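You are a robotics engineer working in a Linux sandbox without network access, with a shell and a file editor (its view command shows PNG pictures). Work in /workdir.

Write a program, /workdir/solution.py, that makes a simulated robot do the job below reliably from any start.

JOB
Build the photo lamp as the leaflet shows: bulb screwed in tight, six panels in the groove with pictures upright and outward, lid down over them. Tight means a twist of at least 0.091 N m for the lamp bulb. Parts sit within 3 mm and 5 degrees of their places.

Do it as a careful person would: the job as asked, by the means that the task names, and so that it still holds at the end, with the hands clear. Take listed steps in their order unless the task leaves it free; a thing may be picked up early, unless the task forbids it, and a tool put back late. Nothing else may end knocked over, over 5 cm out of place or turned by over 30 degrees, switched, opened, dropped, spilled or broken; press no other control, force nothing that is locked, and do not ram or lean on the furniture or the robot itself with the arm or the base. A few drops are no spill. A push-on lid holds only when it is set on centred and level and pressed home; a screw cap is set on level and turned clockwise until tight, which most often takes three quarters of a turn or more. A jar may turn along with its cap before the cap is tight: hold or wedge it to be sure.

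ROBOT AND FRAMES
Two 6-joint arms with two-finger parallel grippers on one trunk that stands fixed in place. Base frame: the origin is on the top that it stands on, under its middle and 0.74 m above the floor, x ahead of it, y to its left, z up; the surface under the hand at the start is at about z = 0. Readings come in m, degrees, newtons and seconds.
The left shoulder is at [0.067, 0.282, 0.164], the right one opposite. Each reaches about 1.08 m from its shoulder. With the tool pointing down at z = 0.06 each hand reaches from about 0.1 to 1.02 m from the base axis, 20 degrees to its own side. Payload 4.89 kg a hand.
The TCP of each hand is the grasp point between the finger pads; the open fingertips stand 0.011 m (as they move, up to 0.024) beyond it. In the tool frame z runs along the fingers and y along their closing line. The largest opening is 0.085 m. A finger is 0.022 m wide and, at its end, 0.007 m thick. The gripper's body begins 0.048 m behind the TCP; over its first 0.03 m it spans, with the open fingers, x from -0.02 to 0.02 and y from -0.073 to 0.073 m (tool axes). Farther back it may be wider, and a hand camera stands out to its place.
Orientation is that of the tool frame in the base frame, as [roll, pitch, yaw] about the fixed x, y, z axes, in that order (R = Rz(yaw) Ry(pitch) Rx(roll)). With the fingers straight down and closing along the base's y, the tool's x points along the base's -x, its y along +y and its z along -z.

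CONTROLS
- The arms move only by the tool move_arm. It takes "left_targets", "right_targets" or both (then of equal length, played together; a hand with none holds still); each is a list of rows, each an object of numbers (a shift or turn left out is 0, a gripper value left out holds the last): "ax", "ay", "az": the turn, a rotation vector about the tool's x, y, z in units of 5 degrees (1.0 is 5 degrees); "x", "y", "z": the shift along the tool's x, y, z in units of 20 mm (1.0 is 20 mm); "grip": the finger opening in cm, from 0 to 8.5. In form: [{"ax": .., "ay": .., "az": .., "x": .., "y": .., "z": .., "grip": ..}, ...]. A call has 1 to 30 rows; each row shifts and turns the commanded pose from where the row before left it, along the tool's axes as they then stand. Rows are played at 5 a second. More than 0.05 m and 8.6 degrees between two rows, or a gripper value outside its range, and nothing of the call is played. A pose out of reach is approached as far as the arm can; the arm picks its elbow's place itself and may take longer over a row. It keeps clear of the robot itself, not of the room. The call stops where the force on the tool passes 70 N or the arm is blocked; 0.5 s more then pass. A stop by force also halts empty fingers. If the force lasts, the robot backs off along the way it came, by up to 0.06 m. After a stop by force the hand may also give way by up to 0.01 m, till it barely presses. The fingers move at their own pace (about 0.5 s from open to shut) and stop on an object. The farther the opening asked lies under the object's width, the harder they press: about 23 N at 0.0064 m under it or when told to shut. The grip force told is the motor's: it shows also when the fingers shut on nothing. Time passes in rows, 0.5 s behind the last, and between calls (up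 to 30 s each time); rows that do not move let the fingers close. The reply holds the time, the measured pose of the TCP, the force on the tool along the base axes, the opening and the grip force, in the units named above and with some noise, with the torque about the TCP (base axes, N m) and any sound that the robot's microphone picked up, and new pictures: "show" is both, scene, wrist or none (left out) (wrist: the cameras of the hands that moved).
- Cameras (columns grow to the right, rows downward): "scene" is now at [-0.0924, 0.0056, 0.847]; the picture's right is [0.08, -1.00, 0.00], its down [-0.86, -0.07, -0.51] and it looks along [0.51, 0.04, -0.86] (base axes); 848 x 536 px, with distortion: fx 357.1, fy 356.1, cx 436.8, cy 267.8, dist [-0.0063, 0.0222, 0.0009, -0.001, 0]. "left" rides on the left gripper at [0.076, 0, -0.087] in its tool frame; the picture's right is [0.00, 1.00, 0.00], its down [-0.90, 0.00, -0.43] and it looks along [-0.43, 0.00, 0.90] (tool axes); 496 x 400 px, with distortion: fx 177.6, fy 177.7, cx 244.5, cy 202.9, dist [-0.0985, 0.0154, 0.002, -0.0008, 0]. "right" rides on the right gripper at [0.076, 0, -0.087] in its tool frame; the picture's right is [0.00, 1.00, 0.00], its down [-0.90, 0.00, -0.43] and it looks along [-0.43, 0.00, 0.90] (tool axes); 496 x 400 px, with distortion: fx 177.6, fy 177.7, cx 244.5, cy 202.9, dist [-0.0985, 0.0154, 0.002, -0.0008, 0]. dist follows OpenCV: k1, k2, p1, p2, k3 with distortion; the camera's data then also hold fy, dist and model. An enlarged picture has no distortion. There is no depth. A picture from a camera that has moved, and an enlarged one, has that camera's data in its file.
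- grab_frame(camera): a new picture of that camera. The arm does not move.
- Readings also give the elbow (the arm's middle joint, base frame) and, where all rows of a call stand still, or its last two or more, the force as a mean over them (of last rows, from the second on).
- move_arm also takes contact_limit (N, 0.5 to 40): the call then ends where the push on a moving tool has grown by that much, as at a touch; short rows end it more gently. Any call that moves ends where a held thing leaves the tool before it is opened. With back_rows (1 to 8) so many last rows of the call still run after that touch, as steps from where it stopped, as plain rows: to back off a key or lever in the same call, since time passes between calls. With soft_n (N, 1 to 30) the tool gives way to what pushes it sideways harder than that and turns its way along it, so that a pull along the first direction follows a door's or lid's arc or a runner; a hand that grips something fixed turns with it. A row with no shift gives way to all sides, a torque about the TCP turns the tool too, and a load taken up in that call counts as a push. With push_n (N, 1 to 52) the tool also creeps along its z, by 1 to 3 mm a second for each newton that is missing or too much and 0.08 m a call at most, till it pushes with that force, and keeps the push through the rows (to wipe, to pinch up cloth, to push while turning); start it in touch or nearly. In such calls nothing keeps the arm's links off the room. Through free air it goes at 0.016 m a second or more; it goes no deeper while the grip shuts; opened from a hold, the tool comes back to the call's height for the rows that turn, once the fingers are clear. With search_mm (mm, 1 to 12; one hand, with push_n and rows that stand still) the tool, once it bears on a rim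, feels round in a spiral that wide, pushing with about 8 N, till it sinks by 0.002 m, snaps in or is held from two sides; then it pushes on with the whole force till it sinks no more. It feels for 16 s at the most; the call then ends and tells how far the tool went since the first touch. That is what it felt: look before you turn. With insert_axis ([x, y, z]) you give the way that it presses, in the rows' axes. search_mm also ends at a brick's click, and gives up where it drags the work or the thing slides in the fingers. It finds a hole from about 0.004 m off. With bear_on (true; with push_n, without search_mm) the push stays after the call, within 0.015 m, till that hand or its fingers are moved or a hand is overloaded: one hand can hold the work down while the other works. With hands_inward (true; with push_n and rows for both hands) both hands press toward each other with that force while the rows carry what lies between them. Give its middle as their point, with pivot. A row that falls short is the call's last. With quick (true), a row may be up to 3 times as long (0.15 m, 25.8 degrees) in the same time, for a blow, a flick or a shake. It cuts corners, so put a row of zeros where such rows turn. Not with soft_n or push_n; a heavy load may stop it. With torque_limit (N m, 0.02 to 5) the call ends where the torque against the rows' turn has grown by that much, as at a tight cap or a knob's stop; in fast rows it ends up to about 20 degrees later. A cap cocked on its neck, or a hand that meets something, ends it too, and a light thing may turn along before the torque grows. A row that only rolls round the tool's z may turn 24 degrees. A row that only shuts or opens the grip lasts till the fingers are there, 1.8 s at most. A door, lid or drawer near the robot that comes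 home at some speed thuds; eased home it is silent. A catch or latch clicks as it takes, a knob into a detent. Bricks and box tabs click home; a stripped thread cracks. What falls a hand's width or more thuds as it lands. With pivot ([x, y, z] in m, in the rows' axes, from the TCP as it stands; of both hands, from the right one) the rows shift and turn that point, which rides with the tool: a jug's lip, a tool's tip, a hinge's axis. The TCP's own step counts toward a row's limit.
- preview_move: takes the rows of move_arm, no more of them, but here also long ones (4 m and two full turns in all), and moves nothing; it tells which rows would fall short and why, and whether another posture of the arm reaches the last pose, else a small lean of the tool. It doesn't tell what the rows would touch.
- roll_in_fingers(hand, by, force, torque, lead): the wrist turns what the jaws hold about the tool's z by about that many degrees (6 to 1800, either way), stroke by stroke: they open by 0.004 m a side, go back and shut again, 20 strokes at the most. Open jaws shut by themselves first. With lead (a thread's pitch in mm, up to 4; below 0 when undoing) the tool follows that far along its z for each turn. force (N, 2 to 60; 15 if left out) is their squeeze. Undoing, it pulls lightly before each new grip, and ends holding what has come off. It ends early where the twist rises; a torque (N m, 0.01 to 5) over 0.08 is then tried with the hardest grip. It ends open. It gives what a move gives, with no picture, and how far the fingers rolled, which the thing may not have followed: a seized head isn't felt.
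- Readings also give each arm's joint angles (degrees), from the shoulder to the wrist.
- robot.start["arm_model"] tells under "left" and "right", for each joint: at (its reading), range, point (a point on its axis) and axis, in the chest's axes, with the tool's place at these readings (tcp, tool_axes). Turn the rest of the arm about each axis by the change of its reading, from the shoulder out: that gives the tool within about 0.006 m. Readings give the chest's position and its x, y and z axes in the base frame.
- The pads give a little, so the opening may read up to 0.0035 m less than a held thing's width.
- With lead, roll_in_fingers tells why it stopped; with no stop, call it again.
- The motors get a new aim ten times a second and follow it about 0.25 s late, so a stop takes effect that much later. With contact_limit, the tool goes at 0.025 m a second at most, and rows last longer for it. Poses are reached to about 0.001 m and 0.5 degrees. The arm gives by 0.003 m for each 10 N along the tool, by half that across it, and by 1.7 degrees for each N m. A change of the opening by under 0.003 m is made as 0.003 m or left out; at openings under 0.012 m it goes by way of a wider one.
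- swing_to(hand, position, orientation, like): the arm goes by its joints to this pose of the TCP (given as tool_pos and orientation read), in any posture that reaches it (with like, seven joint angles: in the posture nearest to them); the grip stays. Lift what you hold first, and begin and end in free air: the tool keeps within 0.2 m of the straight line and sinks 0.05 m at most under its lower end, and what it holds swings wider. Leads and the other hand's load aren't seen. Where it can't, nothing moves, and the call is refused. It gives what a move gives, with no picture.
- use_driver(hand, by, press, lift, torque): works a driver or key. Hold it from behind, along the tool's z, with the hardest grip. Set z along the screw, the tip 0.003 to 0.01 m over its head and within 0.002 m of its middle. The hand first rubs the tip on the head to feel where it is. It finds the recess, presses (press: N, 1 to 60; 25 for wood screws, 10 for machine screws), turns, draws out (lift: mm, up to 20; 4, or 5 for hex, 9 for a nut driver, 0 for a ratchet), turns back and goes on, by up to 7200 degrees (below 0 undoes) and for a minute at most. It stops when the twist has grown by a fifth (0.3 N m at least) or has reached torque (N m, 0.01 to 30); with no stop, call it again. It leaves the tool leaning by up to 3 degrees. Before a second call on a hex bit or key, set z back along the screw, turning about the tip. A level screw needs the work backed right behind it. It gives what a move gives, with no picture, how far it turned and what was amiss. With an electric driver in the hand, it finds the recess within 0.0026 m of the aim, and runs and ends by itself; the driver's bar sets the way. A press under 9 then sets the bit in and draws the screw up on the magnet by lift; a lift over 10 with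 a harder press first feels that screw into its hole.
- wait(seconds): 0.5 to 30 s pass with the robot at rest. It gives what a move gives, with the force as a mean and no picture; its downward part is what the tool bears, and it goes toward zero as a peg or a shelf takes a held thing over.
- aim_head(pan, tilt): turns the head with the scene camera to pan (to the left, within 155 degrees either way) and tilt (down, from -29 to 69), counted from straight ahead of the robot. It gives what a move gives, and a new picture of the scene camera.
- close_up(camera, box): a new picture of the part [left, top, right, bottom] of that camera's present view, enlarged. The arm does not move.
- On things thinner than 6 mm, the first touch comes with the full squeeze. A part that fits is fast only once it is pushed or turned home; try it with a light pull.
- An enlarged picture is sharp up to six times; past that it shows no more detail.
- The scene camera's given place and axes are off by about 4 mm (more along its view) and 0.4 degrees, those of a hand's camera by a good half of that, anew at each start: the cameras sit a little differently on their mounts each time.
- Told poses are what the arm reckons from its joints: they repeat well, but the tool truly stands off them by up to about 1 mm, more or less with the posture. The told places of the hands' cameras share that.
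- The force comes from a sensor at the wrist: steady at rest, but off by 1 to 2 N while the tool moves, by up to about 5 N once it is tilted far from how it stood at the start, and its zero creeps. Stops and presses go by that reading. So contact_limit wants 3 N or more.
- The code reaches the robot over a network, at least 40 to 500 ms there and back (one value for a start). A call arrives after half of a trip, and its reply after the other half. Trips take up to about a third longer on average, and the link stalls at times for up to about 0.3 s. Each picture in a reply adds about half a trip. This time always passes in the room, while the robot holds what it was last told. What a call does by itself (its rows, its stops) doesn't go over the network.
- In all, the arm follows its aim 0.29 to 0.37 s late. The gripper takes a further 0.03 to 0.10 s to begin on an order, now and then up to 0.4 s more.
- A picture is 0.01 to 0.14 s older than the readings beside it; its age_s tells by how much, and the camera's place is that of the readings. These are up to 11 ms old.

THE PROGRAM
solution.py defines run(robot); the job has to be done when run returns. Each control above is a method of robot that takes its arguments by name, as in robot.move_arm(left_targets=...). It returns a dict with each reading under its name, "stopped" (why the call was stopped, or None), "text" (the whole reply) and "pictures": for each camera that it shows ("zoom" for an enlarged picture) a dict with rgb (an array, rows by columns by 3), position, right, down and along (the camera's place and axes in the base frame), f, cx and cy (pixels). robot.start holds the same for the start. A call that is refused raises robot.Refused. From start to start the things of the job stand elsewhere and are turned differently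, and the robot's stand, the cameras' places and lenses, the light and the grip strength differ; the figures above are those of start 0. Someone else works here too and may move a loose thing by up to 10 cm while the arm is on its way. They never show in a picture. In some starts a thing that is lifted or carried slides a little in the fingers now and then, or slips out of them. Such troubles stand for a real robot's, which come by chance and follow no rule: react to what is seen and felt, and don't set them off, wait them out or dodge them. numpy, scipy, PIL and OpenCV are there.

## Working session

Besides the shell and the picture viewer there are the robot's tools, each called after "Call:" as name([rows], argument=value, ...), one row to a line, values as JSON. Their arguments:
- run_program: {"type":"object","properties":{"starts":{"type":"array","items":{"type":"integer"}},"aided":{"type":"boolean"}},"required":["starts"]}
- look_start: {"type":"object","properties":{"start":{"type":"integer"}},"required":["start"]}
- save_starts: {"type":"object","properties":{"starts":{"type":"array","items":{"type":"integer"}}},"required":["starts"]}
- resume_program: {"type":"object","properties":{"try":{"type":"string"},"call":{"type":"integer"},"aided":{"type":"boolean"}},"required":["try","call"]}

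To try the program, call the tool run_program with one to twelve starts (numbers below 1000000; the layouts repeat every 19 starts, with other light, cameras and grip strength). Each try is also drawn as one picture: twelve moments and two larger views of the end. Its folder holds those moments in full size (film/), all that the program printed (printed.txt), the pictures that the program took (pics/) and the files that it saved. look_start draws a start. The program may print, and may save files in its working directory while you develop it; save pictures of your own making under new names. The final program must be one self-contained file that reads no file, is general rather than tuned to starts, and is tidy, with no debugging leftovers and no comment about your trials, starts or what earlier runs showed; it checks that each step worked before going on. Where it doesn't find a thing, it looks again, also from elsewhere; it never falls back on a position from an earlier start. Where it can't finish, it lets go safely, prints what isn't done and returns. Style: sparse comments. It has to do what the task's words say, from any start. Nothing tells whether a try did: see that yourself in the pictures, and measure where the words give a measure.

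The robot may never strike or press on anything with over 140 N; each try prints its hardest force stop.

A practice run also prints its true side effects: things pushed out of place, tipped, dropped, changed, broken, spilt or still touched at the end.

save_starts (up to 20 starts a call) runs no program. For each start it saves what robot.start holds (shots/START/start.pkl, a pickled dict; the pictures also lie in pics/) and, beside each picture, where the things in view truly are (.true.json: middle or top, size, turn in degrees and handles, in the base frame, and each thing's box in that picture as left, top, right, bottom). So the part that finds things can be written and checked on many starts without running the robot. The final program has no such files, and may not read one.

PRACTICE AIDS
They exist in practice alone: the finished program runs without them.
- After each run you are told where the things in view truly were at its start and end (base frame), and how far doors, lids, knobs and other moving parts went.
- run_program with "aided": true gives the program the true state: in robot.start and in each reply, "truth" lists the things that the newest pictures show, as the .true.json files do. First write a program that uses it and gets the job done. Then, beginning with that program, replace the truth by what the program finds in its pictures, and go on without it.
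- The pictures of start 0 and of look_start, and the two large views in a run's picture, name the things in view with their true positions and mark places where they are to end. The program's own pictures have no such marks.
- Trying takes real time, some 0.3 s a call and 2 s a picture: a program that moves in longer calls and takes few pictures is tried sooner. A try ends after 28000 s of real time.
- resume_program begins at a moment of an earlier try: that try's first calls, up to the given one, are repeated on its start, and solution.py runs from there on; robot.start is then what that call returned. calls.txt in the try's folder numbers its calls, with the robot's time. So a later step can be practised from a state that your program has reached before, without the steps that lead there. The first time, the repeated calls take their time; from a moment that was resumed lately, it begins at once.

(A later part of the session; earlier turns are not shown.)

```bash
cd /workdir && cat src/40_bench.py src/50_bulb.py
```

```text
# ---------------------------------------------------------------- the bench

MAST = beads([0, 0, 0], [0, 0, 0.8], 0.045)
PANEL_BALLS = np.vstack([beads([-0.0275, 0, z], [0.0275, 0, z], 0.004) for z in (0.004, 0.03, 0.06, 0.088)])
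BULB_BALLS = beads(0.01 * Z, DOME * Z, BULB_R)
LID_BALLS = np.vstack([np.c_[outline(hexagon(r, 0.006), 5)[:, :3], np.full(30, 0.008)] for r in (0.03, 0.06)]
                      + [[0, 0, 0.022, 0.014]])
BASE_BALLS = np.c_[outline(hexagon(0.055, 0.012), 5)[:, :3], np.full(30, 0.012)]
LOOKOUTS = [(0.33, -0.2), (0.33, 0.1), (0.3, -0.38), (0.42, -0.05), (0.25, -0.05)]
HIGH = 0.38
WAYPOINTS = grid([0.2, 0.3, 0.4], steps(0.5, 0.125), [0.18, 0.25, HIGH])


class Bench:
    """Keeps track of the things on the bench and moves the arms among them."""

    def __init__(self, robot):
        readings = dict(robot.start)
        self.left, self.right = (Arm(robot, name, readings) for name in ("left", "right"))
        self.base = self.board = self.lid = self.bulb = self.leaflet = self.switch = None
        self.waiting = list(range(len(HOLDERS)))
        self.filled, self.loose, self.clutter, self.failed, self.drags = [], [], [], [], []
        self.turned = self.mishap = None
        self.picture_known = True
        self.tight = self.closed = False

    def other(self, arm):
        return self.right if arm is self.left else self.left

    def carrier(self):
        return next((arm for arm in (self.left, self.right) if arm.load), None)

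    def standing(self):
        waiting = [holder(self.board, k) for k in self.waiting] if self.board is not None else []
        return waiting + [groove(self.base, face) for face in self.filled]

    def vacancies(self):
        return ([holder(self.board, k) for k in range(6) if k not in self.waiting]
                + [groove(self.base, face) for face in range(6) if face not in self.filled])

    def panels(self):
        return self.standing() + [T for T, _ in self.loose]

    def bulb_pose(self):
        return self.bulb if self.turned is None else self.base @ pose(BULB_HOME * Z)

    def obstacles(self, arm, beside=None):
        """Balls that fill all the arm must keep off; the other hand is at `beside`, else where it is now."""
        other = self.other(arm)
        beside = other.aim if beside is None else beside
        parts = [MAST, other.body(beside), carried(beside, self.fingers(other))]
        things = [(self.base, BASE_BALLS), (self.lid, LID_BALLS), (self.bulb_pose(), BULB_BALLS)]
        parts += [carried(T, balls) for T, balls in things + [(T, PANEL_BALLS) for T in self.panels()] if T is not None]
        if self.leaflet is not None:
            points = leaflet_points(self.leaflet, 0.025)
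            parts.append(np.c_[points, np.full(len(points), 0.012)])
        return np.vstack(parts)

    @staticmethod
    def fingers(arm):
        balls = {"panel": PANEL_BALLS, "bulb": BULB_BALLS, "lid": LID_BALLS}
        return FINGERS if arm.load is None else np.vstack([FINGERS, carried(arm.held, balls[arm.load])])

    @staticmethod
    def berth(arm):
        return downward([0.5, 0.29 * arm.side, 0.44], -60 * arm.side)

    def fits(self, arm, poses, margin=0.004, extra=np.zeros((0, 4))):
        """Whether the arm can stand at all these poses while the other one is parked."""
        obstacles = self.obstacles(arm, self.berth(self.other(arm)))
        return all(arm.reaches(T, 2) and arm.room(T, obstacles, extra).min() > margin for T in poses)

    def stand(self, arm, place, offset, swing=0):
        """An upright tool pose at this offset (tool axes) from a place, turned by about `swing` from the present one."""
        wish = heading(-arm.aim[:3, 0]) + swing
        for yaw in sorted(range(-180, 180, 15), key=lambda yaw: abs(wrap(yaw - wish))):
            T = downward(place, yaw) @ pose(offset)
            if self.fits(arm, [T], 0.01):
                return T
        raise Blocked(f"the {arm.name} arm can't get over {place.round(3)}")

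    def travel(self, arm, goal, grip=None):
        """Goes straight to the goal where that is clear, else over the top or by a detour."""
        arm.rebase()
        obstacles, extra, start = self.obstacles(arm), self.fingers(arm), arm.aim
        need = np.minimum(np.minimum(arm.room(start, obstacles, extra), arm.room(goal, obstacles, extra)) - 0.003, 0.015)

        def raised(T, z):
            return shifted(T, max(z - T[2, 3], 0) * Z)

        def ways():
            yield []
            for z in (0.16, 0.22, 0.3, HIGH):
                yield [raised(start, z), raised(goal, z)]
            for place in WAYPOINTS[cdist(WAYPOINTS, [start[:3, 3], goal[:3, 3]]).sum(1).argsort()]:
                for via in (pose(place, goal[:3, :3]), pose(place, start[:3, :3]), downward(place, 0)):
                    for first, last in product((place[2], 0), repeat=2):
                        yield [raised(start, first), via, raised(goal, last)]

        for stops in ways():
            if all(arm.reaches(T) and np.all(arm.room(T, obstacles, extra) > need) for T in stops):
                poses = arm.way([start, *stops, goal])
                if poses and all(np.all(arm.room(T, obstacles, extra) > need) for T in poses):
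                    return arm.play(poses, grip)
        raise Blocked(f"the {arm.name} arm has no clear way to {goal[:3, 3].round(3)}")

    def park(self, arm):
        if gap(arm.aim, self.berth(arm))[0] > 0.01:
            self.travel(arm, self.berth(arm))

    def go(self, arm, goal, grip=None):
        self.park(self.other(arm))
        self.travel(arm, goal, grip)

    def set_down(self, arm):
        """Lowers what the hand holds onto a clear part of the bench and lets go."""
        obstacles = self.obstacles(arm, self.berth(self.other(arm)))
        spots = grid(np.arange(0.15, 0.46, 0.03), steps(0.45, 0.03), [0.0], [0.0])
        for spot in spots[np.argsort(-np.minimum(distances(obstacles, spots), 0.15), kind="stable")]:
            T = downward(spot[:3] + 0.16 * Z, heading(-arm.aim[:3, 0]))
            if self.fits(arm, [T, shifted(T, -0.12 * Z)]):
                self.go(arm, T)
                arm.feel(shifted(T, -0.135 * Z), 4.0)
                arm.let_go(min(arm.width + 0.013, 0.085))
                return arm.move(backed(arm.aim, 0.08))

    def plan_meeting(self, giver, grasps):
        """The giver's pose and the taker's grasp for passing a thing on, both hands slanting down towards each other."""
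        taker = self.other(giver)
        for G in grasps:
            D = giver.held @ G
            if distances(HAND, carried(D, HAND)).min() < 0:
                continue
            down, across = unit(D[:3, 2] + Z + 1e-6 * X), unit(D[:3, 2] - Z)
            R = np.c_[-Z, -taker.side * Y, -taker.side * X] @ np.c_[down, across, np.cross(down, across)].T
            for place, swing in product(grid([0.30, 0.25, 0.35], [-0.05, -0.12, 0.05], [0.18, 0.22, 0.27]), (0, 20, -20)):
                T = pose(place, turn(swing * Z) @ R)
                if (self.fits(giver, [T, backed(T, 0.06)], 0.012, self.fingers(giver))
                        and self.fits(taker, [T @ D, backed(T @ D, 0.07)], 0.012)):
                    return T, G
        raise Blocked(f"there is no room to pass the {giver.load} to the other hand")

    def meet(self, giver, grasps):
        """Brings the empty hand up to what the giver holds; tells for which of the grasps."""
        T, G = self.plan_meeting(giver, grasps)
        self.go(giver, T)
        self.travel(self.other(giver), backed(T @ giver.held @ G, 0.06), 0.085)
        return G

    def look(self, arm, points=None, *, past=()):
        """A picture that knows what the tall things and the hand's load hide, but for those named in `past`."""
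        view = arm.look(points)
        if "load" not in past and arm.load is not None:
            view.own.append({"panel": panel_hull, "bulb": bulb_hull, "lid": lid_hull}[arm.load](arm.thing))
        return self.screen(view, past)

    def screen(self, view, past=()):
        view.hidden = []
        if "panels" not in past:
            view.hidden += [panel_hull(T, 0.005, 0.021) for T in self.standing()] + [panel_hull(T, 0.002) for T, _ in self.loose]
        if "bulb" not in past and self.bulb_pose() is not None:
            view.hidden.append(bulb_hull(self.bulb_pose()))
        return view

    def overviews(self, arm):
        """Whole pictures of the bench, from one place after another."""
        for x, y in LOOKOUTS:
            spot = downward([x, y, 0.35], 0)
            if self.fits(arm, [spot]):
                self.go(arm, spot)
                yield self.look(arm, past=("panels", "bulb"))

    def mask(self, view, but=None):
        """Hides the known things in a picture, so that the others stand out."""
        hulls = {"base": (self.base, base_hull), "board": (self.board, board_hull), "lid": (self.lid, lid_hull),
                 "leaflet": (self.leaflet, leaflet_points)}
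        view.hidden += [hull(T) for name, (T, hull) in hulls.items() if T is not None and name != but]
        return view

    def survey(self):
        for arm in (self.left, self.right):
            arm.move(shifted(arm.aim, (HIGH - arm.aim[2, 3]) * Z), step=0.04)
        finders = {"leaflet": find_leaflet, "base": find_base, "board": find_board, "lid": find_lid}
        for view in self.overviews(self.right):
            for name, find in finders.items():
                if getattr(self, name) is None:
                    setattr(self, name, find(self.mask(view)))
            missing = [name for name in finders if getattr(self, name) is None]
            if not missing:
                return
        raise Trouble("can't find the " + " or the ".join(missing))

    def search(self, arm, name, find):
        for view in self.overviews(arm):
            found = find(self.mask(view, name))
            if found is not None:
                return found
        raise Trouble(f"can't find the {name}")

    def accept_base(self, view, B, **how):
        """Takes over the base's pose if the picture shows it near B."""
        before = self.base
        self.base = same_way(B, before, 60)
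        B, fit = fit_base(self.screen(view), self.base, self.filled, **how)
        print("base", (B - before)[:2, 3] * 1000, heading(B[:3, 0]), fit.share, fit.count)
        found = fit.share > 0.55 and fit.count > 20
        self.base = B if found else before
        return found

    def see_base(self, arm, view=None):
        """Measures the base from where the hand is; tells whether it could do so without moving."""
        view = view or self.look(arm, base_hull(self.base))
        if self.accept_base(view, self.base, slack=(0.0007, 0.0007, 0.7), reaches=(3, 2)):
            return True
        edges = base_outline(self.base, view.eye, self.filled)[0]
        if self.accept_base(view, nearest_match(self.screen(view), self.base, edges, brightness)):
            return True
        for view in self.overviews(arm):
            for B in base_guesses(self.mask(view, "base")):
                if self.accept_base(view, B):
                    return False
        raise Trouble("can't find the base")

    def see_board(self, arm):
        """Measures the panel board from where the hand is; tells whether it was where it had been."""
        D, fit = track_board(self.look(arm, board_hull(self.board)), self.board)
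        print("board", D[:2, 3], heading(D[:3, 0]), fit.share, fit.count)
        if fit.share > 0.45 and fit.count > 20:
            self.board = D
            return True
        self.board = self.search(arm, "board", find_board)
        return False

    def calibrate(self, arm):
        """Looks at the base from four sides to learn how the camera sits and how it renders white, and where the switch is."""
        for _ in range(4):
            if arm.calibrated:
                return
            views, bases = [], []
            ahead = -arm.side * arm.solve(downward(self.base[:3, 3] + 0.15 * Z, 0))[0][0]
            for yaw, z in ((-135, 0.17), (-45, 0.135), (45, 0.17), (135, 0.135)):
                spots = [downward(self.base[:3, 3] + z * Z, ahead + yaw) @ pose([0.02, 0, -up]) for up in (0, 0.04, 0.08)]
                spot = next((T for T in spots if self.fits(arm, [T], 0.012)), None)
                if spot is None:
                    continue
                self.go(arm, spot, 0.085)
                view = self.look(arm, base_hull(self.base))
                fits = (fit_plate(view, same_way(B, self.base, 60)) for B in base_guesses(view, (self.base[:3, 3], 0.11)))
                B = next((B for B in fits if B is not None), None)
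                if B is None:
                    self.base = same_way(self.search(arm, "base", find_base), self.base, 60)
                    break
                self.base = flat(*B[:2, 3], heading(B[:3, 0]))
                views.append(view)
                bases.append(B)
            if len(views) >= 3:
                mount, base, miss = calibrate(views, bases)
                print("calibrated", arm.name, mount, base[:3, 3], heading(base[:3, 0]), miss)
                if miss < 0.8:
                    plate = apply(base, circle(0.035, PLATE_Z, 40)[:, :3])
                    arm.mount, self.base = mount, base
                    arm.white = np.median(np.vstack([view.colours(plate) for view in views]), axis=0)
                    self.switch = switch_face(views, base)
        if not arm.calibrated:
            raise Trouble(f"can't calibrate the {arm.name} camera on the base")


# ---------------------------------------------------------------- the bulb

def pinch(place, R, tilt, depth, width):
    """Tool pose whose fingertips, shut to this width, pass a place by `depth`; it tilts about the closing line."""
    return backed(pose(place, R @ turn(tilt * Y)), fingertip(width) - depth + 0.0001 * abs(tilt))


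# Tool poses in the bulb's axes, the upright ones first. For a lying bulb x points down.
BULB_GRASPS = {
    "dome": [pinch(DOME * Z, downward(Z, yaw)[:3, :3], tilt, 0.021, 2 * BULB_R)
             for tilt in (0, 15, -15, 25, -25, 35, -35, 42, -42) for yaw in range(0, 360, 30)],
    "neck": [pinch(0.022 * Z, np.c_[-side * Z, side * Y, X], side * tilt, 0.0098, 2 * BULB_R)
             for tilt in (0, -15, 15, -25, -35) for side in (1, -1)],
    "ends": [pinch(BULB_LENGTH / 2 * Z, np.c_[side * Y, side * Z, X], tilt, 0.0098, BULB_LENGTH)
             for tilt in (0, 12, -12, 22, -22, 30, -30, 38, -38) for side in (1, -1)]}
SPAN = {"dome": 2 * BULB_R, "neck": 2 * BULB_R, "ends": BULB_LENGTH}
NEXT_GRASPS = {"ends": ("neck", [flat(0, 0, spin) @ G for spin in (130, -130) for G in BULB_GRASPS["neck"][:2]]),
               "neck": ("dome", [pinch(DOME * Z, np.c_[X, -Y, -Z], 0, 0.015, 2 * BULB_R)])}
ENTRY_Z, TIGHT = 0.0355, 0.13


def grasp_kind(arm):
    axis = arm.held[:3, 2]
    return "ends" if abs(axis[1]) > 0.7 else "dome" if axis[2] < -0.6 else "neck"


def squared(bulb):
    """The bulb's pose, made plumb or level."""
    middle = apply(bulb, 0.04 * Z)
    return pose(middle - 0.04 * Z) if stands_upright(bulb) else lying_bulb(middle, heading(bulb[:3, 2]))


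def locate_bulb(bench):
    """Looks on the bench, then on the base. Gives the bulb's pose, and points on its ring if that is near."""
    for view in bench.overviews(bench.right):
        bench.mask(view, "lid")
        guesses = sorted((find_bulb(view, spot) for spot in white_spots(view)), key=lambda guess: -guess[0])
        print("bulb guesses", [(round(s, 2), T[:3, 3]) for s, T in guesses])
        spots = [(apply(T, 0.04 * Z), 0.018, BOARD_Z) for score, T in guesses[:2] if score > 0.45]
        for spot, spread, floor in spots + [(bench.base[:3, 3] + (PLATE_Z + BULB_R) * Z, 0.06, PLATE_Z)]:
            view = bench.look(bench.right, spot + (0.042 + spread) * corners([-1] * 3, [1] * 3))
            score, T = find_bulb(view, spot, spread, floor)
            print("bulb near", spot, score, T[:3, 3], T[:3, 2])
            if score > 0.55:
                return T, find_ring(view, spot)
    raise Trouble("can't find the bulb")


def plan_bulb(bench, ring):
    """An arm and a grasp, if possible clear of ring and socket; the kinds of grasp that have failed least come first."""
    rims = np.vstack([ring, apply(bench.base, circle(0.012, SOCKET_Z, 24)[:, :3])])
    kinds = ["dome"] if stands_upright(bench.bulb) else ["neck", "ends"]
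    options = product((0.001, -1.0), (0.02, 0.01, 0.004), kinds, (bench.right, bench.left))
    for rim_margin, margin, kind, arm in sorted(options, key=lambda option: bench.failed.count(option[2])):
        for G in BULB_GRASPS[kind]:
            grasp = squared(bench.bulb) @ G
            if (finger_room(grasp, rims, SPAN[kind], SPAN[kind] + SPARE) > rim_margin
                    and bench.fits(arm, [grasp, backed(grasp, 0.055), backed(grasp, 0.1), shifted(grasp, 0.02 * Z)], margin)):
                return arm, kind, G
    raise Trouble("the bulb is out of reach")


def pick_bulb(bench):
    bench.bulb = None
    bench.bulb, ring = locate_bulb(bench)
    arm, kind, G = plan_bulb(bench, ring)
    print("BULB", arm.name, kind, angle(-Z, (squared(bench.bulb) @ G)[:3, 2]))
    views = []
    for distance in (0.10, 0.055):
        bench.go(arm, backed(squared(bench.bulb) @ G, distance), 0.085)
        views.append(bench.look(arm, bulb_hull(bench.bulb), past=("bulb",)))
        slack = [0.003, 0.003, 0.003, 2, 2] if kind == "dome" else [0.005, 0.003, 0.003, 4, 0.5]
        bench.bulb, fit = fit_bulb(views, bench.bulb, slack, (20, 10, 5, 3))
        print("bulb fit", fit.x, fit.share, apply(bench.bulb, 0.033 * Z), bench.bulb[:3, 2])
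        if fit_bulb(views[-1:], bench.bulb, [0.001, 0.001, 0.001, 1, 1], (4, 2))[1].share < 0.5:
            raise Trouble("the bulb has moved")
    grasp = squared(bench.bulb) @ G
    arm.move(backed(grasp, 0.035), SPAN[kind] + SPARE)
    bench.failed.append(kind)
    if arm.feel(grasp, 6.0) and gap(arm.tool, grasp)[0] > 0.003:
        raise Trouble("something is in the way of the fingers at the bulb")
    arm.close_on("bulb", bench.bulb, SPAN[kind])
    bench.failed.pop()
    bench.bulb = None
    out = shifted(arm.aim, 0.02 * Z)
    arm.play(route(arm.aim, out, step=0.005) + route(out, backed(out, 0.05), step=0.015))
    return arm


def see_held_bulb(bench, arm, slack):
    views = [bench.look(watcher, np.vstack([bulb_hull(T) for T in arm.slides()]), past=("load", "panels"))
             for watcher in (arm, bench.other(arm))]
    views[1].hidden += views[0].own
    arm.accept(fit_bulb(views, T, slack, (14, 7, 3)) for T in arm.slides())


def pass_bulb(bench, giver):
    """The other hand takes the bulb: from between its ends by the neck, from the neck by the dome."""
    taker = bench.other(giver)
    kind, grasps = NEXT_GRASPS[grasp_kind(giver)]
    giver.held = giver.held @ flat(0, 0, heading(giver.held[2]))
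    G = bench.meet(giver, grasps)
    see_held_bulb(bench, giver, [0.002, 0.001, 0.003, 1, 4])
    taker.take_from(giver, G, SPAN[kind])
    return taker


def show_held_bulb(bench, arm):
    """Has the other hand look along the closing line, about which the bulb may have tipped."""
    arm.held = arm.held @ flat(0, 0, heading(arm.held[1]))
    arm.held[1, 3] = 0.0
    with suppress(Blocked):
        bench.meet(arm, [flat(0, 0, spin) @ backed(G, 0.02) for spin in (0, 180) for G in BULB_GRASPS["neck"][:2]])
        see_held_bulb(bench, arm, [0.0003, 0.002, 0.003, 3, 0.3])


def free_arc(bench, arm, tool_at):
    """The longest clockwise turn (first yaw, degrees) that the hand can make over the socket."""
    obstacles = bench.obstacles(arm, bench.berth(bench.other(arm)))
    best, run = [], []
    for yaw in range(180, -541, -10):
        T = tool_at(yaw)
        run = run + [yaw] if arm.reaches(T, 2) and arm.room(T, obstacles).min() > 0.008 else []
        best = max(best, run, key=len)
    if len(best) < 7:
        raise Trouble("there is no room to turn the hand over the socket")
    return best[0], min(best[0] - best[-1], 240)


def helix(start, centre, degrees, step=8.0):
    """Poses that turn clockwise about an upright axis and sink with the thread."""
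    turns = np.linspace(0, degrees, int(np.ceil(abs(degrees) / step)) + 1)[1:]
    return [flat(*centre[:2], -a, -PITCH * a / 360) @ pose(-centre * [1, 1, 0]) @ start for a in turns]


def start_thread(bench, arm):
    """Sets the held bulb into the socket and gives it its first turn."""
    def tool_for(z, yaw):
        R = downward(Z, yaw)[:3, :3] @ align(arm.held[:3, 2], -Z)
        return pose(bench.base[:3, 3] + z * Z - R @ arm.held[:3, 3], R)

    for _ in range(4):
        yaw, arc = free_arc(bench, arm, lambda yaw: tool_for(ENTRY_Z, yaw))
        bench.go(arm, tool_for(SOCKET_Z + 0.03, yaw))
        if bench.see_base(arm) and gap(arm.aim, tool_for(SOCKET_Z + 0.03, yaw))[0] < 0.005:
            break
    arm.settle(tool_for(SOCKET_Z + 0.025, yaw))
    touched = arm.feel(tool_for(SOCKET_Z + 0.003, yaw), 4.0, 0.003) or arm.feel(tool_for(ENTRY_Z - 0.012, yaw), 4.0, 0.001)
    off = arm.thing[:3, 3] - bench.base[:3, 3] - ENTRY_Z * Z
    print("tip", off * 1000)
    if not touched or np.hypot(*off[:2]) > 0.003 or off[2] > 0.02:
        raise Trouble("the bulb does not enter the socket")
    arm.move(shifted(arm.aim, -0.001 * Z))
    arm.follow(helix(arm.aim, bench.base[:3, 3], arc), torque_limit=0.09)
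    arm.let_go(2 * BULB_R + SPARE)
    bench.turned = arc
    arm.move(backed(arm.aim, 0.045), step=0.015)


def tighten(arm):
    """Presses the base down through the bulb and turns on in small steps; gives the twist that lasted."""
    arm.move(shifted(arm.aim, -0.003 * Z))
    twists = [0.0] * 3
    for _ in range(24):
        arm.follow(route(arm.aim, arm.aim @ flat(0, 0, 2.5), swing=1.3))
        twists.append(arm.read("ft_torque")[2])
        if twists[-1] > 0.25 or min(twists[-3:]) > 0.155:
            break
    print("twists", twists)
    return np.mean(twists[-3:])


def screw_tight(bench):
    def bulb():
        return bench.base @ pose(max(ENTRY_Z - PITCH * bench.turned / 360, BULB_HOME) * Z)

    def tool_at(yaw):
        return downward(apply(bulb(), 0.051 * Z), yaw)

    arm = min((bench.left, bench.right), key=lambda arm: gap(arm.aim, bench.base)[0])
    for _ in range(40):
        yaw, arc = free_arc(bench, arm, tool_at)
        bench.go(arm, backed(tool_at(yaw), 0.05), 2 * BULB_R + SPARE)
        if not bench.see_base(arm) or gap(arm.aim, backed(tool_at(yaw), 0.05))[0] > 0.005:
            continue
        arm.settle(backed(tool_at(yaw), 0.03))
        if arm.feel(tool_at(yaw), 6.0) and gap(arm.tool, tool_at(yaw))[0] > 0.004:
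            raise Trouble("something is in the way of the fingers at the socket")
        idle = arm.read("ft_torque")[2]
        arm.grip(0.0)
        if arm.width < BULB_R:
            bench.turned = None
            raise Trouble("the bulb is not in its socket")
        turned = bench.turned
        arm.move(shifted(arm.aim, -0.003 * Z))
        stopped = arm.follow(helix(arm.aim, arm.aim[:3, 3], arc, 8.0 if turned + arc < 1000 else 3.0), torque_limit=0.07)
        firm = stopped and tighten(arm) - idle > TIGHT
        bench.turned = turned + (yaw - heading(-arm.aim[:3, 0]) + 20) % 360 - 20
        bench.tight = firm and bench.turned > 500
        print("turned", bench.turned, firm)
        if firm and not bench.tight:
            arm.play(helix(arm.aim, arm.aim[:3, 3], turned - bench.turned))
            bench.turned = turned
        arm.let_go(2 * BULB_R + SPARE)
        arm.move(backed(arm.aim, 0.055))
        if bench.tight:
            return
        if bench.turned > 2400:
            break
    raise Trouble("the bulb does not get tight")


def fit_the_bulb(bench):
    if bench.turned is None:
        arm = bench.carrier() or pick_bulb(bench)
        while grasp_kind(arm) != "dome":
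            arm = pass_bulb(bench, arm)
        show_held_bulb(bench, arm)
        start_thread(bench, arm)
    screw_tight(bench)
```

```bash
cd /workdir && cat src/60_panels.py src/63_loose.py src/66_leans.py
```

```text
# ---------------------------------------------------------------- the panels

# Tool poses in a panel's axes, the upright ones first.
PANEL_GRASPS = [downward(0.064 * Z, yaw) @ pose(R=turn(tilt * Y)) for tilt in (0, -12, -22, -30, 12, 22) for yaw in (0, 180)]
PANEL_OPENING = 0.025
DEPTH = PLATE_Z - GROOVE_Z
OVER = 0.12
SLIDE_PER_OFFSET = 4.0


def clears(bench, arm, T, margin):
    return bench.fits(arm, [shifted(T, z * Z) for z in (0, 0.06, OVER)], margin)


def hindered(bench, k):
    """Whether a loose panel lies where the fingers would go at this holder."""
    return any(finger_room(holder(bench.board, k) @ PANEL_GRASPS[0], skin_of(T), 0.0, PANEL_OPENING) < 0.002 for T, _ in bench.loose)


def plan_panel(bench, face):
    """An arm, a holder and a grasp that suit both the holder and the groove."""
    order = sorted(bench.waiting, key=lambda k: (HOLDERS[k][0], -HOLDERS[k][1]))
    for holders in ([k for k in order if k not in bench.failed and not hindered(bench, k)], order):
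        for margin, arm, G in product((0.012, 0.004), (bench.left, bench.right), PANEL_GRASPS):
            if clears(bench, arm, groove(bench.base, face) @ G, margin):
                for k in holders:
                    if clears(bench, arm, holder(bench.board, k) @ G, margin):
                        return arm, k, G
    raise Trouble("no panel can be brought to the groove")


def hover_over_board(bench, arm, place, grip=None):
    """Goes to a pose in the board's axes and measures the board from there."""
    for _ in range(5):
        bench.go(arm, bench.board @ place, grip)
        if bench.see_board(arm) and gap(arm.aim, bench.board @ place)[0] < 0.005:
            return
    raise Trouble("the panel board does not stay in place")


def pick_panel(bench, arm, k, G):
    """Lifts a panel out of its holder and measures it against the bare board; tells whether it sits as it was gripped."""
    hover_over_board(bench, arm, shifted(holder(np.eye(4), k) @ G, 0.068 * Z), PANEL_OPENING)
    T = holder(bench.board, k)
    arm.settle(shifted(T @ G, 0.06 * Z))
    bench.failed.append(k)
    try:
        if arm.feel(T @ G):
            raise Trouble("something is in the way of the fingers at the panel")
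        arm.close_on("panel", T, PANEL[1])
    finally:
        if arm.load or (bench.failed.count(k) > 1 and not hindered(bench, k)):
            bench.waiting.remove(k)
    arm.held = inv(G) @ pose((T @ G - arm.tool)[2, 3] * Z)
    out, up = shifted(arm.aim, 0.02 * Z), shifted(arm.aim, (OVER + 0.003) * Z)
    arm.play(route(arm.aim, out, step=0.005) + route(out, up, step=0.02))
    arm.move(shifted(up, -0.027 * np.sign(HOLDERS[k][0] + 0.001) * bench.board[:3, 0]), step=0.015)
    view = look_at_foot(bench, arm)
    arm.held = inv(arm.tool) @ panel_sideways(view, arm.thing)
    if centre_foot(arm, view, 0.0012):
        return True
    arm.held = pose(np.clip(SLIDE_PER_OFFSET * panel_foot(view, arm.thing), 0, 0.04) * Z) @ arm.held
    return False


def look_at_foot(bench, arm):
    return bench.look(arm, apply(arm.thing, corners([-0.045, -0.01, 0], [0.045, 0.01, 0.05])), past=("load", "panels"))


def centre_foot(arm, view, limit):
    """Corrects the held panel along its width, if its foot shows within this limit of its place."""
    off = panel_foot(view, arm.thing)
    print("held panel", off * 1000)
    if abs(off) < limit:
        arm.held = arm.held @ pose(np.sign(apply(inv(arm.thing), view.eye)[0]) * off * X)
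    return abs(off) < limit


def regrip_panel(bench, arm, face):
    """Stands the panel on the base's rim between loosened fingers, which squares it, and grips it afresh."""
    def depth():
        return (arm.tool[2, 3] - PLATE_Z) - PANEL_GRASPS[0][2, 3]

    rim = groove(bench.base, face) @ pose([0, 0.005, DEPTH])
    arm.move(shifted(arm.aim, 0.02 * Z))
    arm.settle(shifted(rim, (arm.thing - rim)[2, 3] * Z) @ inv(arm.held))
    touched = arm.feel(shifted(rim, 0.006 * Z) @ inv(arm.held), 4.0, 0.003) or arm.feel(shifted(arm.tool, -(depth() + 0.008) * Z), 4.0, 0.002)
    print("stands", depth() * 1000, (inv(rim) @ arm.thing)[:3, 3] * 1000)
    if not touched or depth() > 0.05:
        raise Trouble("the panel does not find the base's rim")
    T = shifted(arm.thing, (rim - arm.thing)[2, 3] / arm.tool[2, 2] * arm.tool[:3, 2])
    arm.let_go(0.01)
    arm.feel(backed(arm.tool, depth() / arm.tool[2, 2]), 4.0, 0.002)
    arm.close_on("panel", T, PANEL[1])
    arm.move(shifted(arm.aim, 0.008 * Z))
    centre_foot(arm, look_at_foot(bench, arm), 0.008)


def insert_panel(bench, arm, face):
    """Lowers the panel into the groove, feeling round for it if need be; tells whether it reached the floor."""
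    def tool_for(height):
        return groove(bench.base, face) @ pose(height * Z) @ inv(arm.held)

    def foot():
        return (inv(groove(bench.base, face)) @ arm.thing)[:3, 3]

    touched = any(arm.feel(tool_for(DEPTH + height), 4.0, step) for height, step in ((0.007, 0.004), (0.004, 0.002), (0.0015, 0.002)))
    print("foot", foot() * 1000)
    if not touched and not arm.feel(shifted(arm.tool, -(foot()[2] + 0.004) * Z), 4.0, 0.001):
        raise Trouble("the groove is not where it was")
    print("foot after", foot() * 1000)
    if 0.008 < foot()[2] < DEPTH + 0.005:
        arm.search()
        print("foot searched", foot() * 1000)
    return foot()[2] < 0.006


def seat_panel(bench, arm, face, sure):
    """Sets the held panel into the groove; unless its place in the fingers is sure, it is gripped afresh first."""
    def over():
        return groove(bench.base, face) @ pose(OVER * Z) @ inv(arm.held)

    for _ in range(5):
        bench.go(arm, over())
        view = bench.look(arm, np.vstack([base_hull(bench.base), panel_hull(arm.thing)[:4]]))
        if bench.see_base(arm, view) and gap(arm.aim, over())[0] < 0.004:
            break
    arm.settle(shifted(over(), -0.008 * Z))
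    if not (sure and panel_foot(view, arm.thing) < 0.0015 and insert_panel(bench, arm, face)):
        print("REGRIP")
        regrip_panel(bench, arm, face)
        arm.settle(shifted(over(), (DEPTH + 0.008 - OVER) * Z))
        if not insert_panel(bench, arm, face):
            raise Trouble("a panel does not enter the groove")
    arm.let_go(0.016)
    bench.filled.append(face)
    arm.move(shifted(arm.aim, 0.07 * Z), step=0.01)


# ---------------------------------------------------------------- panels that have come loose

def side_grasp(face, along, tilt, flip):
    """Tool pose across a panel's width, coming from one of its faces, with the fingers' deepest part at `along`."""
    R = np.c_[-flip * face * Z, flip * X, -face * Y]
    return pinch(along * Z + 0.008 * np.sign(tilt) * R[:, 0], R, tilt, SIDE_DEPTH, PANEL[0])


SIDE_DEPTH = 0.008
SIDE_GRASPS = [side_grasp(face, along, tilt, flip) for tilt in (0, 15, -15, 30, -30, 45, -45)
               for along in (0.045, 0.032, 0.058, 0.018, 0.072, 0.008, 0.082) for face in (1, -1) for flip in (face, -face)]
CORNER_GRASPS = [shifted(G, [x, 0, z]) for x, z in product((0, 0.02, -0.02, 0.029, -0.029), (0.01, 0.024)) for G in PANEL_GRASPS]
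END_FOR_END = pose(PANEL[2] * Z, turn(180 * Y))
FOOT_GRASPS = [END_FOR_END @ G for G in PANEL_GRASPS]


def span(G):
    """How wide a panel is between the fingers of this grasp."""
    return PANEL[np.abs(G[:2, 1]).argmax()]


def look_round(bench, place, offset, spread):
    """Pictures of a place on the bench from up to three sides."""
    arms = (bench.left, bench.right)
    arm = next((arm for arm in arms if bench.fits(arm, [downward(place + 0.3 * Z, 0)])), arms[int(place[1] < 0)])
    views = []
    for swing in (0, 120, 120):
        with suppress(Blocked):
            bench.go(arm, bench.stand(arm, place, offset, swing), 0.085)
            views.append(bench.look(arm, place + corners([-spread, -spread, 0], [spread, spread, 0.07])))
            views[-1].hidden.append(leaflet_points(bench.leaflet))
    return views


def measure_loose(bench, place):
    """Measures a loose panel from nearby; it may have dropped into a groove or a holder."""
    views = look_round(bench, place, [0.04, 0, -0.19], 0.064)
    if len(views) < 2:
        return
    cover, T = search_panel(views, place, 0.024)
    results = [fit_panel(views, T)] if cover > 0.1 else []
    results += [fit_panel(views, T, reaches=(8, 4, 2)) for T in bench.vacancies()
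                if gap(T, pose(place))[0] < 0.06 and panel_shows(views, T) > 0.7]
    for T, fit in results: print("LOOSE", cover, middle_of(T), T[:3, 1], T[:3, 2], fit.share, fit.count)
    results = [(T, fit) for T, fit in results if fit.share > 0.55 and fit.count > 35]
    if results:
        T = max(results, key=lambda result: result[1].share)[0]
        righting = read_panel(views, T)
        bench.loose.append((rested(T), False) if righting is None else (rested(T) @ righting, True))
        bench.clutter.append(find_ring(views[0], place, 0.09))


def locate_loose(bench):
    """Looks for the panels that are in no holder and no groove: where things went wrong, then all over the bench."""
    places = [middle_of(T) for T, _ in bench.loose] + [bench.mishap, bench.board[:3, 3], bench.base[:3, 3]]
    places += sorted(grid([0.2, 0.42], steps(0.5, 0.25), [0.0]), key=lambda place: np.linalg.norm(place - bench.mishap))
    bench.loose, bench.clutter = [], []
    for place in np.array(places) * [1, 1, 0]:
        views = look_round(bench, place, [0, 0, -0.3], 0.2)
        for _ in range(3 if len(views) > 1 else 0):
            cover, T = search_panel(views, place, 0.17)
            print("search", place, len(views), cover, middle_of(T))
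            if cover < 0.08:
                break
            for view in views:
                view.hidden.append(panel_hull(T, 0.004))
            bench.clutter.append(find_wood(views, middle_of(T) * [1, 1, 0]))
            measure_loose(bench, middle_of(T) * [1, 1, 0])
            if len(bench.panels()) == 6:
                return


def surroundings(bench, panel):
    """Points on the tops of the things that the fingers may meet beside this panel."""
    def disc(z):
        return np.vstack([outline(hexagon(r, z), 30)[:, :3] for r in np.arange(RIM, 0.01, -0.003)])

    board = [grid(steps(0.075, 0.003), steps(0.098, 0.003), [BOARD_Z])]
    board += [grid(steps(0.009, 0.003), steps(0.036, 0.003), [HOLDER_Z]) + h for h in HOLDERS]
    base = [disc(PLATE_Z)] + [circle(BULB_R, z, 20)[:, :3] for z in np.arange(PLATE_Z, BULB_HOME + BULB_LENGTH, 0.004)]
    parts = [apply(bench.board, np.vstack(board)), apply(bench.base, np.vstack(base)), leaflet_points(bench.leaflet, 0.008),
             grid(steps(0.2, 0.004), steps(0.2, 0.004), [0.0]) + middle_of(panel) * [1, 1, 0]]
    parts += bench.clutter + [skin_of(T) for T in bench.panels() if not np.allclose(T, panel)]
    if bench.lid is not None:
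        parts.append(apply(bench.lid, np.vstack([disc(LID_TOP), circle(KNOB_R, KNOB_TOP, 20)[:, :3]])))
    points = np.vstack(parts)
    return points[np.linalg.norm(points - middle_of(panel), axis=1) < 0.21]


def seating_grasps(bench, arm, face):
    return [G for G in PANEL_GRASPS if clears(bench, arm, groove(bench.base, face) @ G, 0.006)]


def loose_grasps(T):
    """Tool poses with their spans. Side grasps also come as for the panel rolled level about its lower long edge."""
    grasps = [(T @ G, span(G)) for G in PANEL_GRASPS + SIDE_GRASPS + FOOT_GRASPS]
    grasps += [(end @ G, PANEL[1]) for G in CORNER_GRASPS for end in (T, T @ END_FOR_END)]
    roll, edge = wrap(heading(T[2, 1::-1] * [1, -1]), 180), pose(-np.sign(T[2, 0]) * PANEL[0] / 2 * X)
    if 3 < abs(roll) < 30:
        grasps += [(T @ edge @ flat(0, 0, roll) @ inv(edge) @ G, PANEL[0]) for G in SIDE_GRASPS]
    return [(grasp, width) for grasp, width in grasps if grasp[2, 2] < -0.7]


def plan_loose(bench, T, points, seaters, margin=0.0015):
    """An arm, a grasp and its span, or None. A hand that takes the panel by its sides passes it to one of the seaters."""
    points = points[np.linalg.norm(points - middle_of(T), axis=1) < 0.15]
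    for short, (grasp, width) in product((0, SIDE_DEPTH), loose_grasps(T)):
        by_sides = width == PANEL[0]
        if finger_room(backed(grasp, short * by_sides), points, width, width + SPARE) > margin:
            for arm in map(bench.other, seaters) if by_sides else seaters:
                if bench.fits(arm, [grasp, backed(grasp, 0.06), shifted(grasp, 0.06 * Z), shifted(grasp, 0.135 * Z)]):
                    return arm, grasp, width
    return None


def pick_loose(bench, T, arm, grasp, width):
    """The fingers go down till they touch what the panel lies on. They lengthen as they shut, so they narrow above it."""
    bench.go(arm, shifted(backed(grasp, 0.06), 0.03 * Z), width + SPARE)
    arm.settle(backed(grasp, 0.06))
    arm.refused.append(grasp)
    if arm.feel(backed(grasp, 0.015), 4.0):
        raise Trouble("something is in the way of the fingers at the panel")
    if arm.feel(backed(grasp, -0.002), 4.0, 0.0015) and width == PANEL[0]:
        arm.move(backed(arm.aim, 0.003))
        arm.grip(width + 0.004)
        arm.feel(backed(arm.aim, -0.003), 4.0, 0.001)
    print("loose grasp", (inv(grasp) @ arm.tool)[:3, 3] * 1000, arm.read("wrist_force"))
    arm.close_on("panel", T, width)
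    arm.refused.pop()
    centre_in_fingers(arm)
    bench.loose = [item for item in bench.loose if item[0] is not T]
    bench.waiting = [k for k in bench.waiting if not np.allclose(holder(bench.board, k), T)]
    out = shifted(arm.aim, 0.025 * Z)
    arm.play(route(arm.aim, out, step=0.004) + route(out, shifted(out, 0.11 * Z), step=0.015))


def drag_loose(bench, T, seaters):
    """Sets the shut fingers on a panel that can't be gripped and draws it towards open space; tells whether it could."""
    points, skin = surroundings(bench, T), skin_of(T)
    tops = points[points[:, 2] > 0.003]

    def openness(way):
        return sum(np.minimum(cdist(skin[::7, :2] + share * way[:2], tops[:, :2]).min(1, initial=1), 0.02).mean() for share in (0.2, 0.6, 1))

    ways = [turn(yaw * Z) @ X for yaw in range(0, 360, 20)]
    ways = [way for length in (0.045, 0.1) for way in sorted(length * np.array(ways), key=openness, reverse=True)[:6]]
    ways.sort(key=lambda way: (sum(np.linalg.norm(middle_of(T) + way - aim) < 0.02 for aim in bench.drags),
                               plan_loose(bench, shifted(T, way), points, seaters) is None))
    spot = middle_of(T) + PANEL[1] / 2 * Z if abs(T[2, 1]) > 0.75 else skin[skin[:, 2] > skin[:, 2].max() - 0.004].mean(0)
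    for way, tilt, arm, yaw in product(ways, (0, 15, -15, 30, -30), (bench.left, bench.right), range(0, 360, 30)):
        first = pinch(spot, downward(spot, yaw)[:3, :3], tilt, 0.0, 0.0)
        path = [shifted(first, share * way + height * Z) for share, height in ((0, 0.08), (0, 0), (0.5, 0), (1, 0), (1, 0.08))]
        if all(finger_room(P, points, 0.0, 0.0) > 0.002 for P in path) and bench.fits(arm, path):
            print("DRAG", arm.name, way, tilt, yaw)
            bench.drags.append(middle_of(T) + way)
            bench.go(arm, path[0], 0.0)
            if arm.feel(shifted(first, 0.008 * Z), 4.0) or not arm.feel(shifted(first, -0.006 * Z), 4.0, 0.0015):
                raise Trouble("the loose panel is not where it was")
            arm.wipe(way)
            show(arm, "wiped")
            arm.move(shifted(arm.aim, 0.08 * Z))
            return True
    return False


def fetch_loose(bench, face):
    """Picks up a loose panel, or one that it leans on. One that is hemmed in waits its turn, unless it is on the base;
    then it is drawn free or, failing that, gripped with no room to spare."""
    def take(panels, margin):
        for T, known in panels:
            plan = plan_loose(bench, T, surroundings(bench, T), seaters, margin)
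            if plan:
                print("PLAN", plan[0].name, plan[2], (inv(T) @ plan[1])[:3, 3], plan[1][:3, 2], known, margin)
                bench.picture_known = known
                pick_loose(bench, T, *plan)
                return True
        return False

    seaters = [arm for arm in (bench.left, bench.right) if seating_grasps(bench, arm, face)]
    for may_drag in (True, True, True, False):
        locate_loose(bench)
        last = all(hindered(bench, k) for k in bench.waiting)
        leaned_on = [(holder(bench.board, k), True) for k in bench.waiting if last]
        if take(bench.loose + leaned_on, 0.0015):
            return
        urgent = [(T, known) for T, known in bench.loose
                  if last or cdist(skin_of(T), [bench.base[:3, 3] + (PLATE_Z + 0.01) * Z]).min() < RIM]
        if not (may_drag and any(drag_loose(bench, T, seaters) for T, _ in urgent)):
            break
    if not take(urgent + leaned_on, -0.001) and not bench.waiting:
        raise Trouble("can't get at the loose panel" if bench.loose else "can't find the missing panel")


def centre_in_fingers(arm):
    """Closing fingers centre a panel, and turn it flat if they close on its faces."""
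    if arm.thickness == PANEL[1]:
        arm.held = pose(R=align(arm.held[:3, 1], np.sign(arm.held[1, 1]) * Y)) @ arm.held
    arm.held = shifted(arm.held, -middle_of(arm.held)[1] * Y)


def see_held_panel(bench, arm):
    """Measures the panel, which may have slid or swung round in the fingers; gives the pictures if it showed clearly."""
    by_faces = arm.thickness == PANEL[1]
    space = np.vstack([apply(T, corners([-0.05, -0.004, -0.01], [0.05, 0.004, 0.1])) for T in arm.slides(0.05 if by_faces else 0.01)])
    own, side = views = [bench.look(watcher, space, past=("load", "panels", "bulb")) for watcher in (arm, bench.other(arm))]
    side.hidden = own.own if by_faces else []
    shifts = grid(steps(0.03, 0.002), [0.0], np.arange(-0.01, 0.06, 0.002)) @ arm.tool[:3, :3].T
    matches = []
    for T in (arm.tool @ pose(R=turn(swing * Y)) @ arm.held for swing in steps(30, 3)):
        score, _, shift = side.best_shift([placed(T, panel_outline(T, side.eye))], shifts, brightness, 2.5, signed=False)
        matches.append((score, shifted(T, shift)))
    guesses = [T for _, T in sorted(matches, key=lambda match: match[0])[-4:]]
    guesses += [arm.tool @ shifted(arm.held, shift) for shift in grid(steps(0.006, 0.003), [0.0], steps(0.009, 0.003))]
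    slack = (0.003, 0.0001, 0.003, 0.2, 4, 0.2) if by_faces else (0.0002, 0.003, 0.003, 4, 0.5, 3)
    return views if arm.accept(fit_panel(views, T, slack, (12, 6, 3, 2)) for T in guesses) else []


def show_held_panel(bench, arm):
    """Shows the faces to the other hand's camera till it is clear how the panel is held, and where the picture's top is."""
    shows = [backed(side_grasp(face, 0.045, tilt, flip), 0.03) for tilt in (40, 15) for flip in (1, -1) for face in (1, -1)]
    for G in sorted(shows, key=lambda G: (arm.held @ G)[2, 2] > 0.1):
        with suppress(Blocked):
            bench.meet(arm, [G])
            views = see_held_panel(bench, arm)
            righting = read_panel(views, arm.thing)
            if righting is not None:
                arm.held, bench.picture_known = arm.held @ righting, True
            if views and bench.picture_known:
                return


def pass_panel(bench, giver, face):
    """From its sides the other hand takes the panel by the top, or else by the foot; from an end by the sides."""
    taker = bench.other(giver)
    grasps = seating_grasps(bench, taker, face) + FOOT_GRASPS[:2] if giver.thickness == PANEL[0] else SIDE_GRASPS[:20]
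    gripper = gripper_points(giver.thickness)
    G = bench.meet(giver, [G for G in grasps if finger_room(giver.held @ G, gripper, span(G), span(G) + SPARE) > 0.001])
    print("PASS", taker.name, G[:3, 3], G[:3, 2])
    see_held_panel(bench, giver)
    taker.take_from(giver, G, span(G))
    centre_in_fingers(taker)
    return taker


def take_by_top(bench, face):
    """Passes the held panel between the hands till one holds it as it needs to for this groove; else lays it down."""
    arm = bench.carrier()
    with suppress(Blocked):
        for passes in range(6):
            if not (passes and bench.picture_known):
                show_held_panel(bench, arm)
            G = inv(arm.held)
            by_top = bench.picture_known and arm.thickness == PANEL[1] and G[2, 2] < 0 and abs(G[0, 3]) < 0.008
            if by_top and clears(bench, arm, groove(bench.base, face) @ G, 0.002):
                return arm
            arm = pass_panel(bench, arm, face)
    bench.set_down(arm)
    raise Trouble("can't get hold of the panel by its top")


def fit_a_panel(bench):
    """The three sides opposite the switch come first."""
    face = next(face for face in (bench.switch + np.array([3, 2, 4, 1, 5, 0])) % 6 if face not in bench.filled)
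    if bench.carrier() is None and len(bench.filled) + len(bench.waiting) < 6:
        fetch_loose(bench, face)
    if bench.carrier():
        return seat_panel(bench, take_by_top(bench, face), face, False)
    arm, k, G = plan_panel(bench, face)
    print("PANEL", face, arm.name, k, turn_of(G[:3, :3]))
    bench.picture_known = True
    seat_panel(bench, arm, face, pick_panel(bench, arm, k, G))


# ---------------------------------------------------------------- panels that lean

def see_leans(bench, arm, swing=0):
    """Looks down into the lamp: how far the top of each panel lies outward of its place."""
    for _ in range(3):
        bench.go(arm, bench.stand(arm, bench.base[:3, 3], [-0.072, 0, -0.16], swing), PANEL_OPENING)
        view = bench.look(arm, base_hull(bench.base, 0.11))
        before = bench.base
        if bench.see_base(arm, view) and gap(before, bench.base)[0] < 0.006:
            view.hidden = []
            leans, clearness = np.array([panel_lean(view, groove(bench.base, face)) for face in range(6)]).T
            print("LEANS", arm.name, leans * 1000, clearness.round(1), bench.base[:2, 3])
            return leans
    raise Trouble("can't see into the lamp")


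def right_panel(bench, arm, face, lean, past):
    """A panel tips over till a wall of the groove holds it. Tipped fully one way, its foot lies at the other wall;
    nudged from there just past upright, it rests on that wall."""
    def tool_for(y, z=0.041):
        return groove(bench.base, face) @ pose([0, y, z]) @ G

    G = next((G for G in PANEL_GRASPS if bench.fits(arm, [groove(bench.base, face) @ pose(z * Z) @ G for z in (0.041, 0.071)], 0.008)), None)
    if G is None:
        return
    bench.go(arm, tool_for(0, 0.071), PANEL_OPENING)
    arm.settle(tool_for(0, 0.055))
    side, play = np.sign(lean), (arm.width - PANEL[1]) / 2
    if not arm.feel(tool_for(0)):
        if abs(lean) < 0.004:
            arm.settle(tool_for(side * play))
            arm.settle(tool_for(side * (play + 0.0043)), 0.001)
        arm.settle(tool_for(-side * (play - 0.002)), 0.002)
        arm.settle(tool_for(-side * (play + past)), 0.0007)
        print("nudged", face, lean * 1000, ((inv(groove(bench.base, face)) @ arm.tool)[1, 3] + side * play) * 1000)
        arm.move(shifted(arm.aim, side * 0.003 * groove(bench.base, face)[:3, 1]), step=0.0003)
    arm.play(route(arm.aim, tool_for(0)) + route(tool_for(0), tool_for(0, 0.071)))


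def right_the_panels(bench, arm):
    """Gives the leans that are left. A last look from the opposite side evens out the camera's errors."""
    leans = see_leans(bench, arm)
    for past, allowed in ((0.0008, 0.0016), (0.0012, 0.0018), (0.0016, 0.002), (0.001, 0.0022), (0.0018, 0.0024)):
        if np.abs(leans).max() < allowed:
            break
        for face in np.argsort(leans):
            if abs(leans[face]) >= allowed:
                right_panel(bench, arm, face, leans[face], past)
        leans = see_leans(bench, arm)
    first = bench.base
    leans = (leans + see_leans(bench, arm, 180)) / 2
    bench.base = shifted(bench.base, (first - bench.base)[:3, 3] / 2)
    return leans
```

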